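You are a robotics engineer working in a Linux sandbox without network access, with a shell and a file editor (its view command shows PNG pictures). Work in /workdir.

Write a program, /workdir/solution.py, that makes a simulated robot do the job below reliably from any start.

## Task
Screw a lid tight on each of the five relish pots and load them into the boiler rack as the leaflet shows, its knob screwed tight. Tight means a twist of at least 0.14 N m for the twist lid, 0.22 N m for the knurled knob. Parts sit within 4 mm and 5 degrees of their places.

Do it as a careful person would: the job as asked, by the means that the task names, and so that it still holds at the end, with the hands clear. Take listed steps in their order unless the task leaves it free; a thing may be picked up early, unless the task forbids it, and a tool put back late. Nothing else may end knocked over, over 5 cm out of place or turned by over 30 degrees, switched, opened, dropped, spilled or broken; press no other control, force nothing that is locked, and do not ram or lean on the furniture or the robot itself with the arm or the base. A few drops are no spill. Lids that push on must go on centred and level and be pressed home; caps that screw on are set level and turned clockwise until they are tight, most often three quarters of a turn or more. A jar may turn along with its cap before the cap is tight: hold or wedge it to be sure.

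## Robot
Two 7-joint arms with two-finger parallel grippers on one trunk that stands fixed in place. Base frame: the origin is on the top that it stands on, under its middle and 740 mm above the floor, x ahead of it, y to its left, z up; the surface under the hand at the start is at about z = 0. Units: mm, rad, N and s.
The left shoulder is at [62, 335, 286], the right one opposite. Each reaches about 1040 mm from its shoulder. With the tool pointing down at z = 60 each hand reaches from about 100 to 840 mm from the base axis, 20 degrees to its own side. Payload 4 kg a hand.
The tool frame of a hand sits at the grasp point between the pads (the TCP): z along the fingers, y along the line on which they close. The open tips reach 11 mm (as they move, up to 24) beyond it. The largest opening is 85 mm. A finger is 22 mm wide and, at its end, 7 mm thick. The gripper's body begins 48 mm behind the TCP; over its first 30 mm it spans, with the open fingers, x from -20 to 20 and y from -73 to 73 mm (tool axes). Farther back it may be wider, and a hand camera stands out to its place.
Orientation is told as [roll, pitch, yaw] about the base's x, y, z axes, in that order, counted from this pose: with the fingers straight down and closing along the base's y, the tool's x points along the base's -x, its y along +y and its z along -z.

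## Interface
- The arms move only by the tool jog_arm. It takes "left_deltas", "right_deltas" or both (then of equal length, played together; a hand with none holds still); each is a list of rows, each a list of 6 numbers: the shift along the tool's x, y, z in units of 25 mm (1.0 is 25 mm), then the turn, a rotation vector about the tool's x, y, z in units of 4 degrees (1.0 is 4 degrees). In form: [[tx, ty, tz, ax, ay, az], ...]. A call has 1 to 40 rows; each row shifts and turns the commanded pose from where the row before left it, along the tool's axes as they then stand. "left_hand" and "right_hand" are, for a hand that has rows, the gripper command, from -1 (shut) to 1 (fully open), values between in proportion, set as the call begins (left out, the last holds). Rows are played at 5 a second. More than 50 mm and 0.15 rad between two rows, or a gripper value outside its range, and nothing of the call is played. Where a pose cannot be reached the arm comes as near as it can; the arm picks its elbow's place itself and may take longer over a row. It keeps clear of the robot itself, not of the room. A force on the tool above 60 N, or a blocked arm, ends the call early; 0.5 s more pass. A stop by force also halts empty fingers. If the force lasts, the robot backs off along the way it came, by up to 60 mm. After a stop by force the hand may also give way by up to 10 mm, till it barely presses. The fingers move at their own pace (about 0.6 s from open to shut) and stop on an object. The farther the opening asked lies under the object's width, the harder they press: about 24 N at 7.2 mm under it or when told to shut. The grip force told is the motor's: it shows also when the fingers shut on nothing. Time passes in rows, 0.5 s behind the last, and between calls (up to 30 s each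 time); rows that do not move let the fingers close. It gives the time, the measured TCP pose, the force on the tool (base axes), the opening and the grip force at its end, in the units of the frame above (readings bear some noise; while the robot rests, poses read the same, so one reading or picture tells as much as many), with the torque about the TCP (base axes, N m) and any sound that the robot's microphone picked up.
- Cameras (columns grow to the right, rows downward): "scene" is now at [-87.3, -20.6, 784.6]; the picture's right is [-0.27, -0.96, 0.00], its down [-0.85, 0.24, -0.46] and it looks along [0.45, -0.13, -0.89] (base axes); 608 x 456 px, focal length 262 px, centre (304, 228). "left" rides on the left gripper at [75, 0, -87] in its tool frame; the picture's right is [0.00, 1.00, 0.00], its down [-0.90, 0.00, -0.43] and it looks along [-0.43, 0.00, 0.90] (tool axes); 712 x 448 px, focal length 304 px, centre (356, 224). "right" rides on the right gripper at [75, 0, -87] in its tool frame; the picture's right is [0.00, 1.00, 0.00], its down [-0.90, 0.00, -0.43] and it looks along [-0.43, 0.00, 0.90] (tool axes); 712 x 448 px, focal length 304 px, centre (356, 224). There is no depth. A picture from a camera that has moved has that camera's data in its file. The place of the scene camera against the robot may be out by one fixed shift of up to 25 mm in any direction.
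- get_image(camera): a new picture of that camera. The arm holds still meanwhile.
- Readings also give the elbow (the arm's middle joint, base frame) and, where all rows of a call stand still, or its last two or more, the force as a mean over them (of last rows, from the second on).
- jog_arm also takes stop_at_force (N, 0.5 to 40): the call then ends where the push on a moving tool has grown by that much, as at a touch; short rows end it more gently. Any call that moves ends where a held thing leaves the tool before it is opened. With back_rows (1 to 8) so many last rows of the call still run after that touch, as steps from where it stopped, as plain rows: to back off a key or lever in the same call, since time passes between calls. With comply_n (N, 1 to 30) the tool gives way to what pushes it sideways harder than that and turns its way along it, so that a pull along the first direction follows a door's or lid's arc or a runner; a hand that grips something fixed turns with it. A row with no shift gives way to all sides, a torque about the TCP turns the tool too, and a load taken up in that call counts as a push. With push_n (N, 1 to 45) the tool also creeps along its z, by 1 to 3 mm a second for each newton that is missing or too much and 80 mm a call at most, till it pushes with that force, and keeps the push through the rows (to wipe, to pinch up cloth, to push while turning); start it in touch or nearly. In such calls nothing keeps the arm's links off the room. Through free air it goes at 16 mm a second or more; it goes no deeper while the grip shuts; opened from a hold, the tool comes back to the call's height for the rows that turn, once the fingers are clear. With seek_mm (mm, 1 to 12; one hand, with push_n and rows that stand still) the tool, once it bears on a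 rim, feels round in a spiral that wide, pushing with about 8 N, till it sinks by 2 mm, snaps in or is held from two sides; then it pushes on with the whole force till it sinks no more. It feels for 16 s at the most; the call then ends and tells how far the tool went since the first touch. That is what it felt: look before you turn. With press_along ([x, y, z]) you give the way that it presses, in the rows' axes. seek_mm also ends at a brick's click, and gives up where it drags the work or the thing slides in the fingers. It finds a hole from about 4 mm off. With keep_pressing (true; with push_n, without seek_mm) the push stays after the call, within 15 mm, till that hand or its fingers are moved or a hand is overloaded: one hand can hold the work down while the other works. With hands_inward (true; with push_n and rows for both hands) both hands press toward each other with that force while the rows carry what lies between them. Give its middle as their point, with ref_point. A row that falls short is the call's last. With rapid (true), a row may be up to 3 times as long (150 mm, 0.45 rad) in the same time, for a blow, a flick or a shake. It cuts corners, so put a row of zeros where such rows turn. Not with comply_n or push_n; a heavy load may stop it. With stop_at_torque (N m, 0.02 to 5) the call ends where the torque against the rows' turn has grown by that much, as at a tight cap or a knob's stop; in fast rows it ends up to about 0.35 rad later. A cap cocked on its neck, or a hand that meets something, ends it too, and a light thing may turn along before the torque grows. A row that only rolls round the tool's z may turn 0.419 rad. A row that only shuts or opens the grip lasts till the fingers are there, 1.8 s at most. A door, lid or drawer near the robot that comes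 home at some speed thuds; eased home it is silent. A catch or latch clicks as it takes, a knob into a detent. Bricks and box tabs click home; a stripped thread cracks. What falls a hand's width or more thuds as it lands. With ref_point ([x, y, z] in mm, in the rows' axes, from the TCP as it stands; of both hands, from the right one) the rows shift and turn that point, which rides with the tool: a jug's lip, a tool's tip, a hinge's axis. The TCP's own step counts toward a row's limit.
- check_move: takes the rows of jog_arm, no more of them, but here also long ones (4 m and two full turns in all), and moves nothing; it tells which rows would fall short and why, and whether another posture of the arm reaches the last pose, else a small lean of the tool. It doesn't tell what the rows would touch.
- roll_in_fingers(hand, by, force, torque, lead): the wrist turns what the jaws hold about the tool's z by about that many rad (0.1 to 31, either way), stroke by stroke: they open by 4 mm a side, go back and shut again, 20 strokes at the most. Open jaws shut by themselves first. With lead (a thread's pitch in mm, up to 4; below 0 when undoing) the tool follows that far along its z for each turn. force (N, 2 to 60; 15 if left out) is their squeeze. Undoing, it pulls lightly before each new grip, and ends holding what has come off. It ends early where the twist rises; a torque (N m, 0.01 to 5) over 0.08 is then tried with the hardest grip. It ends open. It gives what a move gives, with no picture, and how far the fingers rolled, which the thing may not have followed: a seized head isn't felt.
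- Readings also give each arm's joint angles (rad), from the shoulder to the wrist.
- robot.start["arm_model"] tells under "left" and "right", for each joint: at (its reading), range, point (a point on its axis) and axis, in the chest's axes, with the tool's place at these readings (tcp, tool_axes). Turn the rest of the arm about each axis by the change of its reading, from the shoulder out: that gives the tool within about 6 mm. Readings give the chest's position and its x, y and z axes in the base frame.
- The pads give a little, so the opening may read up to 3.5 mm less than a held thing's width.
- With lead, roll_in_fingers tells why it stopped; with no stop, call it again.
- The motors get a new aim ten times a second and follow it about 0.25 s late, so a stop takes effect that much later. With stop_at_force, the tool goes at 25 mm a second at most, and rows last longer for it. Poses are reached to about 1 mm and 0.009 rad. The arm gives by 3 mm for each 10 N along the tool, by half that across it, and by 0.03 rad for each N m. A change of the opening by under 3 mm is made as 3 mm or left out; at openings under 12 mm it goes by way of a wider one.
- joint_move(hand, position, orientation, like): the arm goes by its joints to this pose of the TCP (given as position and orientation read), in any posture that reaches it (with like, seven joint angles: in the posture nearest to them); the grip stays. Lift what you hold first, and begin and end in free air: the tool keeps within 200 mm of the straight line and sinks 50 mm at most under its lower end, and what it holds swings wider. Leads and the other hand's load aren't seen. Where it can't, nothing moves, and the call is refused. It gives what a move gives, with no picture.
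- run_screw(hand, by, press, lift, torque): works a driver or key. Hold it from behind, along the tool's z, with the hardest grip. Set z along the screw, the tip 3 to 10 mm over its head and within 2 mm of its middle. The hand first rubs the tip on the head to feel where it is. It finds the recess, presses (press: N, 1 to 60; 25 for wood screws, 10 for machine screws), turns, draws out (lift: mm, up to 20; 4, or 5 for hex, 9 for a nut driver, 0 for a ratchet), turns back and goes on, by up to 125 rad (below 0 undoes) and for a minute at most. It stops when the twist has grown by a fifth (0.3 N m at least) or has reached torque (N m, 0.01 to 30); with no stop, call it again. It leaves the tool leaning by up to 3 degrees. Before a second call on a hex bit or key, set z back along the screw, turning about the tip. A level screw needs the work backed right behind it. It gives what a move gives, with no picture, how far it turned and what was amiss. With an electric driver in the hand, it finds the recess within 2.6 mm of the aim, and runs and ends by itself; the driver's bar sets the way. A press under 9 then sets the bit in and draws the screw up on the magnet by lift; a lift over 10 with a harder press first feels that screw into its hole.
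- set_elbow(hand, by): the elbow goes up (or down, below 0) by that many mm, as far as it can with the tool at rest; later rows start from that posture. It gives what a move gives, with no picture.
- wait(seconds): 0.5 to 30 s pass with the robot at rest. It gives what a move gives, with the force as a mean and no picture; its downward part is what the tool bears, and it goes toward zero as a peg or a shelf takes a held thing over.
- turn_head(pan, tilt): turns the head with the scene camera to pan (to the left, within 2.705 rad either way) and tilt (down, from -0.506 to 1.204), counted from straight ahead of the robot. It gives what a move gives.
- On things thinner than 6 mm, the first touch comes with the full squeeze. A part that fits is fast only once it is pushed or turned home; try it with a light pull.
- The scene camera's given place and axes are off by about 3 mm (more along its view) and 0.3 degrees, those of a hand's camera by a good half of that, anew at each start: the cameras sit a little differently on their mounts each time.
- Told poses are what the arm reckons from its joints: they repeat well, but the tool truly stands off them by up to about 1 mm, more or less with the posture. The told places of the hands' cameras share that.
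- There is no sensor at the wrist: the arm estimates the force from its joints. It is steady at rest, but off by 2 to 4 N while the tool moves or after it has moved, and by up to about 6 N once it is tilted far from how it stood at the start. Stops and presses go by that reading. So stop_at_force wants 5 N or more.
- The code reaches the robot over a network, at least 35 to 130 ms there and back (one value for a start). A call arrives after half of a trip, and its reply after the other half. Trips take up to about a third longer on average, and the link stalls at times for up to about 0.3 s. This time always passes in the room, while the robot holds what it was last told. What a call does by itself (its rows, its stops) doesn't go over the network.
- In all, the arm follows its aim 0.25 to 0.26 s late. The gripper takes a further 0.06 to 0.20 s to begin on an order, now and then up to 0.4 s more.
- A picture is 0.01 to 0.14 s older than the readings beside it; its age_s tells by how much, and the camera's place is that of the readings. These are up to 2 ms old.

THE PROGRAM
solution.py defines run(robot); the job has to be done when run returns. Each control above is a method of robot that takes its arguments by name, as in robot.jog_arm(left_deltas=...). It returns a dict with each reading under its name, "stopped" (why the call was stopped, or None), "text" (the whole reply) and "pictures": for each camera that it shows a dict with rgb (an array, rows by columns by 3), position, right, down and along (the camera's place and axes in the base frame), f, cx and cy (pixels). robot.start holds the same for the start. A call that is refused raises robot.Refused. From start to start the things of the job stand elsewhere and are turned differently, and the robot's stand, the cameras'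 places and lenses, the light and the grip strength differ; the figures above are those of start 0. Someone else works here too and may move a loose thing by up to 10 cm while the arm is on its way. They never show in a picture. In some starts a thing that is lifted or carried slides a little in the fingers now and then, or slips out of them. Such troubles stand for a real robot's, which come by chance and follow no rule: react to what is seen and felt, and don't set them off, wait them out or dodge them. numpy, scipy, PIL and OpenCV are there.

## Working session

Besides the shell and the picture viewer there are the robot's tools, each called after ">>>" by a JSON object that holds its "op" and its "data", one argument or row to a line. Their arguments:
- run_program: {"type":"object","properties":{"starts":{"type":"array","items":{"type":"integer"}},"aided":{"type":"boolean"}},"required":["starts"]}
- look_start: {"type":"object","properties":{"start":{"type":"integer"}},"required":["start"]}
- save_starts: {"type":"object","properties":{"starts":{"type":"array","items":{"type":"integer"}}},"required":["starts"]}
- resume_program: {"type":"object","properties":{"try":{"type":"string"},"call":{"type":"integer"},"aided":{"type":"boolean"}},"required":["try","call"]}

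Start 0 reads:
clock: 0.0
left_position: [543.3, 25.7, 333.7]
left_orientation: [0.0, -0.003, 0.002]
left_wrist_force: [0.0, 0.0, 0.0]
left_ft_torque: [0.0, 0.0, 0.0]
left_grip_width: 85.3
left_gripper_force: 0.0
left_joint angles: [0.454, 0.675, -0.269, 0.827, 0.169, 1.655, 2.489]
left_elbow: [296.9, 220.0, 615.1]
right_position: [472.8, -451.7, 356.1]
right_orientation: [-0.002, -0.001, 0.002]
right_wrist_force: [0.0, 0.0, 0.0]
right_ft_torque: [0.0, 0.0, 0.0]
right_grip_width: 85.3
right_gripper_force: 0.0
right_joint angles: [0.492, 0.452, 1.253, 1.398, -0.428, 1.588, -2.423]
right_elbow: [231.9, -249.1, 662.0]
chest position: [-0.0, 0.0, 285.8]
chest axes: [[1.0, 0.0004, 0.0], [-0.0004, 1.0, 0.0], [0.0, 0.0, 1.0]]
head pan, tilt: [-0.276, 1.087]
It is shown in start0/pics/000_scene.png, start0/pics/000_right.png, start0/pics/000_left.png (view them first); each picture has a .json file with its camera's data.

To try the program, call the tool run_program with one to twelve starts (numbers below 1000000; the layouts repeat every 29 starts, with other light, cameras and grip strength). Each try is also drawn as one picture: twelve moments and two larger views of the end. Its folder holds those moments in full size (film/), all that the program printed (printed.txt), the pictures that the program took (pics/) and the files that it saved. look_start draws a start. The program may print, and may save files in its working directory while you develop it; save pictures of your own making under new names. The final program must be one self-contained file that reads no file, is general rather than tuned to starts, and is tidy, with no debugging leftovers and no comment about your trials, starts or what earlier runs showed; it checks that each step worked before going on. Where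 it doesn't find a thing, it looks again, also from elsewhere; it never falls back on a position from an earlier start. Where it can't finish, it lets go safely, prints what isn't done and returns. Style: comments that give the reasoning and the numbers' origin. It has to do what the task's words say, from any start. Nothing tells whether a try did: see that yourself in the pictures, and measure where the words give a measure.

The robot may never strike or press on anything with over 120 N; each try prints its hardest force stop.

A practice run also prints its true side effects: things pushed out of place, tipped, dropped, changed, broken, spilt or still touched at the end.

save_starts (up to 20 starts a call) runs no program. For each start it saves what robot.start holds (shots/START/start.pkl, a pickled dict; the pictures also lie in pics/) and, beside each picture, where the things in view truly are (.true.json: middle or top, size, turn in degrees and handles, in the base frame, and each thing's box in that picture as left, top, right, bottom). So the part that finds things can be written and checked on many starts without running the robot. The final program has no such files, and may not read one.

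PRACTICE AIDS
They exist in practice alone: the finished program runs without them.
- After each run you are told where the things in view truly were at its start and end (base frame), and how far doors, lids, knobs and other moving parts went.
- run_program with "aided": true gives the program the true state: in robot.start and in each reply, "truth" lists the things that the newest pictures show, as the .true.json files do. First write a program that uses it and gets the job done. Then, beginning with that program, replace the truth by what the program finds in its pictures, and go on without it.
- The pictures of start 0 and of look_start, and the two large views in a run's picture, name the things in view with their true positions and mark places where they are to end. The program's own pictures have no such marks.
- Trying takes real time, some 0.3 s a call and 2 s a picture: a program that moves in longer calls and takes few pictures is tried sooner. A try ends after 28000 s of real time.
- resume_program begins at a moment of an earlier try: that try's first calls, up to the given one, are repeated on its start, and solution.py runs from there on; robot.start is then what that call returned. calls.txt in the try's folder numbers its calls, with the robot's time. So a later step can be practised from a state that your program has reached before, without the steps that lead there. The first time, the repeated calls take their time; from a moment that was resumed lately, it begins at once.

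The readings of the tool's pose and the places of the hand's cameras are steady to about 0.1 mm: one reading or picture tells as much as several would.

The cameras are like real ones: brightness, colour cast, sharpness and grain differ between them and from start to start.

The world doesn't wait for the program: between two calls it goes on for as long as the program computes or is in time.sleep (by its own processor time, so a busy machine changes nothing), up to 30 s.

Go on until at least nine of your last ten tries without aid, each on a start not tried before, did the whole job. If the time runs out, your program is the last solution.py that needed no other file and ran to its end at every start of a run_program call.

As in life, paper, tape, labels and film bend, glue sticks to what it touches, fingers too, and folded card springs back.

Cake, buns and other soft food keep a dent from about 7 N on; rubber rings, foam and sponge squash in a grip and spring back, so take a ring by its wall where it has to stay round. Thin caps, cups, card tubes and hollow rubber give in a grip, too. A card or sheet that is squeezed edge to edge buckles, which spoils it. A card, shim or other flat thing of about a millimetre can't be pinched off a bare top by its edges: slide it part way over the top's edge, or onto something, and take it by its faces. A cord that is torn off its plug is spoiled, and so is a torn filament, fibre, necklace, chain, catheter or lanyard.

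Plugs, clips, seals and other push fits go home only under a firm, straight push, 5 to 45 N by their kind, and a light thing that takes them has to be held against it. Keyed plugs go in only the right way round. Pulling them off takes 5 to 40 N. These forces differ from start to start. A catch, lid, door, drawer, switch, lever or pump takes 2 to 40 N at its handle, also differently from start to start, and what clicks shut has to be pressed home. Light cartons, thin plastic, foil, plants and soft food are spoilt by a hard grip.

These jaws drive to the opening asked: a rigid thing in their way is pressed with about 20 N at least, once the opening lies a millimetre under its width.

```bash
cd /workdir && ls -laR . | head -50 && cat start0/pics/*.json && nproc && free -g && python3 -c "import cv2, scipy, numpy; print(cv2.__version__, scipy.__version__, numpy.__version__)"
```

```text
.:
total 16
drwxr-xr-x  4 agent agent 4096 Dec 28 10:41 .
drwxr-xr-x 22 root  root  4096 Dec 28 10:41 ..
drwxr-xr-x  2 agent agent 4096 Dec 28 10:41 pics
drwxr-xr-x  3 agent agent 4096 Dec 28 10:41 start0

./pics:
total 8
drwxr-xr-x 2 agent agent 4096 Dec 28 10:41 .
drwxr-xr-x 4 agent agent 4096 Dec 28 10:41 ..

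./start0:
total 12
drwxr-xr-x 3 agent agent 4096 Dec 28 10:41 .
drwxr-xr-x 4 agent agent 4096 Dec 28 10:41 ..
drwxr-xr-x 2 agent agent 4096 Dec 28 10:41 pics

./start0/pics:
total 1176
drwxr-xr-x 2 agent agent   4096 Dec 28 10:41 .
drwxr-xr-x 3 agent agent   4096 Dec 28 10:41 ..
-rw-r--r-- 1 agent agent    189 Jan  1  1970 000_left.json
-rw-r--r-- 1 agent agent 402317 Jan  1  1970 000_left.png
-rw-r--r-- 1 agent agent    195 Jan  1  1970 000_right.json
-rw-r--r-- 1 agent agent 402292 Jan  1  1970 000_right.png
-rw-r--r-- 1 agent agent    196 Jan  1  1970 000_scene.json
-rw-r--r-- 1 agent agent 369784 Jan  1  1970 000_scene.png
{"position": [467.5, 23.8, 419.8], "right": [-0.0012, 1.0, 0.0005], "down": [0.9019, 0.0008, 0.4319], "along": [0.4319, 0.001, -0.9019], "f": 304.2, "cx": 356.0, "cy": 224.0, "age_s": 0.03}{"position": [398.6, -451.4, 442.8], "right": [-0.0015, 1.0, -0.0024], "down": [0.9019, 0.0024, 0.4318], "along": [0.4318, -0.0016, -0.9019], "f": 304.2, "cx": 356.0, "cy": 224.0, "age_s": 0.024}{"position": [-87.3, -20.6, 784.6], "right": [-0.2717, -0.9624, 0.0], "down": [-0.8522, 0.2406, -0.4646], "along": [0.4471, -0.1262, -0.8855], "f": 261.5, "cx": 304.0, "cy": 228.0, "age_s": 0.048}2
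               total        used        free      shared  buff/cache   available
Mem:               3           0           3           0           0           3
Swap:              0           0           0
4.12.0 1.16.1 2.3.5
```

View /workdir/start0/pics/000_scene.png

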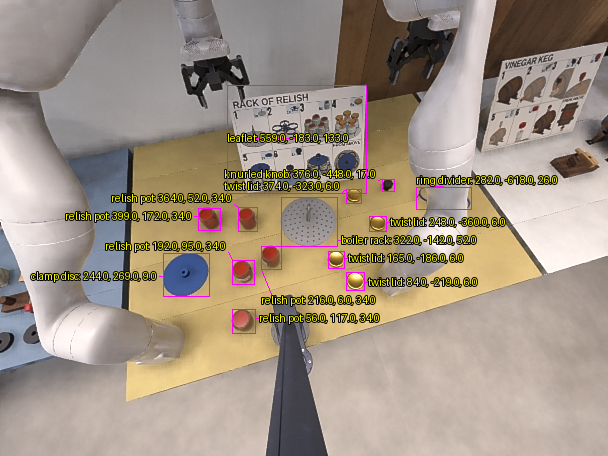

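View /workdir/start0/pics/000_left.png

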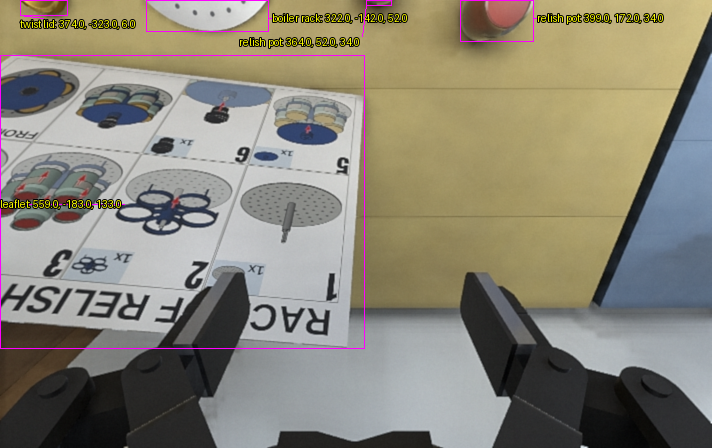

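View /workdir/start0/pics/000_right.png

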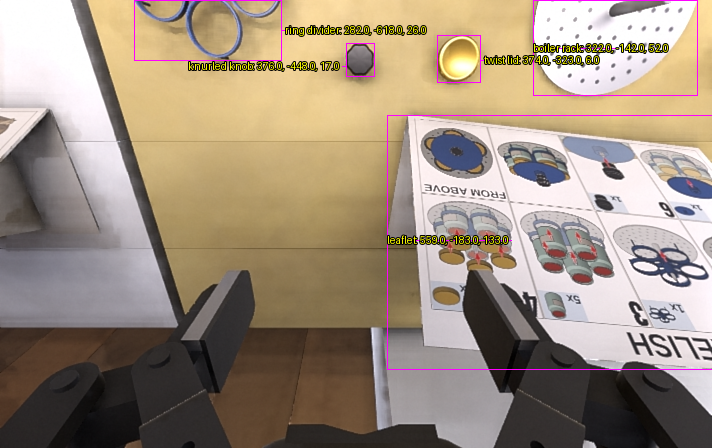

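>>> {"op": "save_starts", "data": {
  "starts": [0,1,2,3,4,5,6,7,8,9,10,11,12,13,14,15,16,17,18,19]
}}

```text
shots/0: start.pkl, pics/000_scene.true.json, pics/000_right.true.json, pics/000_left.true.json
shots/1: start.pkl, pics/000_scene.true.json, pics/000_right.true.json, pics/000_left.true.json
shots/2: start.pkl, pics/000_scene.true.json, pics/000_right.true.json, pics/000_left.true.json
shots/3: start.pkl, pics/000_scene.true.json, pics/000_right.true.json, pics/000_left.true.json
shots/4: start.pkl, pics/000_scene.true.json, pics/000_right.true.json, pics/000_left.true.json
shots/5: start.pkl, pics/000_scene.true.json, pics/000_right.true.json, pics/000_left.true.json
shots/6: start.pkl, pics/000_scene.true.json, pics/000_right.true.json, pics/000_left.true.json
shots/7: start.pkl, pics/000_scene.true.json, pics/000_right.true.json, pics/000_left.true.json
shots/8: start.pkl, pics/000_scene.true.json, pics/000_right.true.json, pics/000_left.true.json
shots/9: start.pkl, pics/000_scene.true.json, pics/000_right.true.json, pics/000_left.true.json
shots/10: start.pkl, pics/000_scene.true.json, pics/000_right.true.json, pics/000_left.true.json
shots/11: start.pkl, pics/000_scene.true.json, pics/000_right.true.json, pics/000_left.true.json
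shots/12: start.pkl, pics/000_scene.true.json, pics/000_right.true.json, pics/000_left.true.json
shots/13: start.pkl, pics/000_scene.true.json, pics/000_right.true.json, pics/000_left.true.json
shots/14: start.pkl, pics/000_scene.true.json, pics/000_right.true.json, pics/000_left.true.json
shots/15: start.pkl, pics/000_scene.true.json, pics/000_right.true.json, pics/000_left.true.json
shots/16: start.pkl, pics/000_scene.true.json, pics/000_right.true.json, pics/000_left.true.json
shots/17: start.pkl, pics/000_scene.true.json, pics/000_right.true.json, pics/000_left.true.json
shots/18: start.pkl, pics/000_scene.true.json, pics/000_right.true.json, pics/000_left.true.json
shots/19: start.pkl, pics/000_scene.true.json, pics/000_right.true.json, pics/000_left.true.json
```

>>> {"op": "look_start", "data": {
  "start": 1
}}

```text
clock: 0.0
left_position: [452.1, 303.0, 299.1]
left_orientation: [0.0, -0.002, 0.004]
left_wrist_force: [0.0, 0.0, 0.0]
left_ft_torque: [0.0, 0.0, 0.0]
left_grip_width: 85.1
left_gripper_force: 0.1
left_joint angles: [-0.778, 0.503, -1.297, 1.611, 0.49, 1.403, 2.569]
left_elbow: [193.0, 475.9, 658.0]
right_position: [369.1, -72.3, 360.3]
right_orientation: [0.0, 0.0, 0.002]
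right_wrist_force: [0.0, 0.0, 0.0]
right_ft_torque: [0.0, 0.0, 0.0]
right_grip_width: 85.1
right_gripper_force: 0.1
right_joint angles: [0.515, 0.225, -0.23, 1.436, 0.051, 1.485, 2.398]
right_elbow: [143.1, -288.9, 696.1]
chest position: [0.0, -0.1, 285.6]
chest axes: [[1.0, 0.0004, 0.0], [-0.0004, 1.0, 0.0], [0.0, 0.0, 1.0]]
head pan, tilt: [0.216, 1.178]
pictures: runs/002_start1/pics/000_scene.png, runs/002_start1/pics/000_right.png, runs/002_start1/pics/000_left.png
```

>>> {"op": "save_starts", "data": {
  "starts": [20,21,22,23,24,25,26,27,28]
}}

```text
shots/20: start.pkl, pics/000_scene.true.json, pics/000_right.true.json, pics/000_left.true.json
shots/21: start.pkl, pics/000_scene.true.json, pics/000_right.true.json, pics/000_left.true.json
shots/22: start.pkl, pics/000_scene.true.json, pics/000_right.true.json, pics/000_left.true.json
shots/23: start.pkl, pics/000_scene.true.json, pics/000_right.true.json, pics/000_left.true.json
shots/24: start.pkl, pics/000_scene.true.json, pics/000_right.true.json, pics/000_left.true.json
shots/25: start.pkl, pics/000_scene.true.json, pics/000_right.true.json, pics/000_left.true.json
shots/26: start.pkl, pics/000_scene.true.json, pics/000_right.true.json, pics/000_left.true.json
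shots/27: start.pkl, pics/000_scene.true.json, pics/000_right.true.json, pics/000_left.true.json
shots/28: start.pkl, pics/000_scene.true.json, pics/000_right.true.json, pics/000_left.true.json
```

```bash
cd /workdir && ls shots shots/0 shots/0/pics runs/* && cat shots/0/pics/000_scene.true.json && python3 -c "
import pickle
d=pickle.load(open('shots/0/start.pkl','rb'))
for k,v in d.items():
    if k!='pictures': print(k, ':', v)
print({k:{a:(b if a!='rgb' else b.shape) for a,b in v.items()} for k,v in d['pictures'].items()})
"
```

```text
runs/002_start1:
pics

shots:
0
1
10
11
12
13
14
15
16
17
18
19
2
20
21
22
23
24
25
26
27
28
3
4
5
6
7
8
9

shots/0:
pics
start.pkl

shots/0/pics:
000_left.json
000_left.png
000_left.true.json
000_right.json
000_right.png
000_right.true.json
000_scene.json
000_scene.png
000_scene.true.json
{"time_s": 0.0, "things": [{"name": "boiler rack", "centre": [322.0, -142.0, 52.0], "size": [188.0, 188.0, 103.0], "yaw": 90.0, "tilt": 0, "foot_top_z": [0.0, 103.0], "box": [281, 197, 337, 246]}, {"name": "ring divider", "centre": [282.0, -618.0, 26.0], "size": [169.0, 165.0, 52.0], "yaw": -124.0, "tilt": 0, "foot_top_z": [0.0, 52.0], "box": [416, 187, 471, 209]}, {"name": "relish pot", "centre": [56.0, 117.0, 34.0], "size": [54.0, 54.0, 68.0], "yaw": 158.0, "tilt": 0, "foot_top_z": [0.0, 68.0], "box": [232, 309, 255, 333]}, {"name": "relish pot", "centre": [192.0, 95.0, 34.0], "size": [54.0, 54.0, 68.0], "yaw": -95.0, "tilt": 0, "foot_top_z": [0.0, 68.0], "box": [232, 260, 254, 284]}, {"name": "relish pot", "centre": [216.0, 6.0, 34.0], "size": [54.0, 54.0, 68.0], "yaw": -175.0, "tilt": 0, "foot_top_z": [0.0, 68.0], "box": [261, 246, 281, 269]}, {"name": "relish pot", "centre": [364.0, 52.0, 34.0], "size": [54.0, 54.0, 68.0], "yaw": 19.0, "tilt":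 0, "foot_top_z": [0.0, 68.0], "box": [238, 207, 257, 231]}, {"name": "relish pot", "centre": [399.0, 172.0, 34.0], "size": [54.0, 54.0, 68.0], "yaw": 111.0, "tilt": 0, "foot_top_z": [0.0, 68.0], "box": [198, 208, 220, 230]}, {"name": "clamp disc", "centre": [244.0, 269.0, 9.0], "size": [139.0, 139.0, 18.0], "yaw": 6.0, "tilt": 0, "foot_top_z": [0.0, 18.0], "box": [163, 253, 209, 296]}, {"name": "twist lid", "centre": [165.0, -186.0, 6.0], "size": [53.0, 53.0, 11.0], "yaw": 83.0, "tilt": 0, "foot_top_z": [0.0, 11.0], "box": [328, 251, 344, 268]}, {"name": "twist lid", "centre": [374.0, -323.0, 6.0], "size": [53.0, 53.0, 11.0], "yaw": -80.0, "tilt": 0, "foot_top_z": [0.0, 11.0], "box": [346, 189, 361, 203]}, {"name": "twist lid", "centre": [84.0, -219.0, 6.0], "size": [53.0, 53.0, 11.0], "yaw": 166.0, "tilt": 0, "foot_top_z": [0.0, 11.0], "box": [346, 272, 364, 290]}, {"name": "twist lid", "centre": [248.0, -360.0, 6.0], "size": [53.0, 53.0, 11.0], "yaw": 116.0, "tilt": 0, "foot_top_z": [0.0, 11.0], "box": [369, 216, 386, 231]}, {"name": "knurled knob", "centre": [376.0, -448.0, 17.0], "size": [36.0, 36.0, 33.0], "yaw": 135.0, "tilt": 0, "foot_top_z": [0.0, 33.0], "box": [382, 179, 394, 191]}, {"name": "leaflet", "centre": [559.0, -183.0, 133.0], "size": [420.0, 193.0, 265.0], "yaw": -96.0, "tilt": 0, "foot_top_z": [0.0, 265.0], "box": [227, 85, 366, 193]}]}stopped : None
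text : clock: 0.0
left_position: [543.3, 25.7, 333.7]
left_orientation: [0.0, -0.003, 0.002]
left_wrist_force: [0.0, 0.0, 0.0]
left_ft_torque: [0.0, 0.0, 0.0]
left_grip_width: 85.3
left_gripper_force: 0.0
left_joint angles: [0.454, 0.675, -0.269, 0.827, 0.169, 1.655, 2.489]
left_elbow: [296.9, 220.0, 615.1]
right_position: [472.8, -451.7, 356.1]
right_orientation: [-0.002, -0.001, 0.002]
right_wrist_force: [0.0, 0.0, 0.0]
right_ft_torque: [0.0, 0.0, 0.0]
right_grip_width: 85.3
right_gripper_force: 0.0
right_joint angles: [0.492, 0.452, 1.253, 1.398, -0.428, 1.588, -2.423]
right_elbow: [231.9, -249.1, 662.0]
chest position: [-0.0, 0.0, 285.8]
chest axes: [[1.0, 0.0004, 0.0], [-0.0004, 1.0, 0.0], [0.0, 0.0, 1.0]]
head pan, tilt: [-0.276, 1.087]
clock : 0.0
left_position : [543.3, 25.7, 333.7]
left_orientation : [0.0, -0.003, 0.002]
left_wrist_force : [0.0, 0.0, 0.0]
left_ft_torque : [0.0, 0.0, 0.0]
left_grip_width : 85.3
left_gripper_force : 0.0
left_joint angles : [0.454, 0.675, -0.269, 0.827, 0.169, 1.655, 2.489]
left_elbow : [296.9, 220.0, 615.1]
right_position : [472.8, -451.7, 356.1]
right_orientation : [-0.002, -0.001, 0.002]
right_wrist_force : [0.0, 0.0, 0.0]
right_ft_torque : [0.0, 0.0, 0.0]
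right_grip_width : 85.3
right_gripper_force : 0.0
right_joint angles : [0.492, 0.452, 1.253, 1.398, -0.428, 1.588, -2.423]
right_elbow : [231.9, -249.1, 662.0]
chest position : [-0.0, 0.0, 285.8]
chest axes : [[1.0, 0.0004, 0.0], [-0.0004, 1.0, 0.0], [0.0, 0.0, 1.0]]
head pan, tilt : [-0.276, 1.087]
arm_model : {'left': {'at': [0.45396, 0.67457, -0.26878, 0.82798, 0.16912, 1.6537, 2.48936], 'range': [[-3.05433, 3.05433], [-2.19911, 2.19911], [-3.05433, 3.05433], [0.03491, 2.53073], [-3.05433, 3.05433], [-2.04204, 2.04204], [-3.05433, 3.05433]], 'point': [[60.0, 330.0, -128.3], [62.4, 334.8, 0.0], [183.2, 282.9, 164.3], [297.5, 220.4, 329.7], [458.7, 89.5, 348.4], [542.5, 25.4, 357.4], [542.9, 25.3, 189.9]], 'axis': [[0.0, 0.0, -1.0], [0.4385, 0.8987, 0.0], [0.5613, -0.2739, 0.781], [0.6091, 0.7755, -0.1658], [0.7923, -0.6042, 0.0848], [0.6062, 0.7953, 0.002], [0.0027, 0.0004, -1.0]], 'slides': [False, False, False, False, False, False, False], 'tcp': [543.3, 25.4, 47.9], 'tool_axes': [[-1.0, -0.0009, -0.0027], [-0.0009, 1.0, 0.0004], [0.0027, 0.0004, -1.0]]}, 'right': {'at': [0.49271, 0.45239, 1.2535, 1.39714, -0.42848, 1.58877, -2.42182], 'range': [[-3.05433, 3.05433], [-2.19911, 2.19911], [-3.05433, 3.05433], [0.03491, 2.53073], [-3.05433, 3.05433], [-2.04204, 2.04204], [-3.05433, 3.05433]], 'point': [[60.0, -330.0, -128.3], [62.5, -334.7, 0.0], [146.6, -296.8, 189.2], [231.5, -249.0, 375.8], [392.2, -381.8, 377.5], [472.1, -451.4, 379.8], [472.6, -451.6, 212.3]], 'axis': [[0.0, 0.0, 1.0], [-0.4731, 0.881, 0.0], [-0.3852, -0.2068, -0.8994], [0.6052, 0.6791, -0.4154], [-0.7527, 0.658, -0.021], [0.6581, 0.7529, 0.0], [-0.0023, 0.002, 1.0]], 'slides': [False, False, False, False, False, False, False], 'tcp': [472.9, -451.9, 70.3], 'tool_axes': [[-1.0, -0.0014, -0.0023], [-0.0014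, 1.0, -0.002], [0.0023, -0.002, -1.0]]}}
{'scene': {'position': array([-87.3, -20.6, 784.6]), 'right': array([-0.2717, -0.9624,  0.    ]), 'down': array([-0.8522,  0.2406, -0.4646]), 'along': array([ 0.4471, -0.1262, -0.8855]), 'f': 261.5, 'cx': 304.0, 'cy': 228.0, 'age_s': 0.048, 'rgb': (456, 608, 3)}, 'right': {'position': array([ 398.6, -451.4,  442.8]), 'right': array([-0.0015,  1.    , -0.0024]), 'down': array([0.9019, 0.0024, 0.4318]), 'along': array([ 0.4318, -0.0016, -0.9019]), 'f': 304.2, 'cx': 356.0, 'cy': 224.0, 'age_s': 0.024, 'rgb': (448, 712, 3)}, 'left': {'position': array([467.5,  23.8, 419.8]), 'right': array([-1.2e-03,  1.0e+00,  5.0e-04]), 'down': array([9.019e-01, 8.000e-04, 4.319e-01]), 'along': array([ 0.4319,  0.001 , -0.9019]), 'f': 304.2, 'cx': 356.0, 'cy': 224.0, 'age_s': 0.03, 'rgb': (448, 712, 3)}}
```

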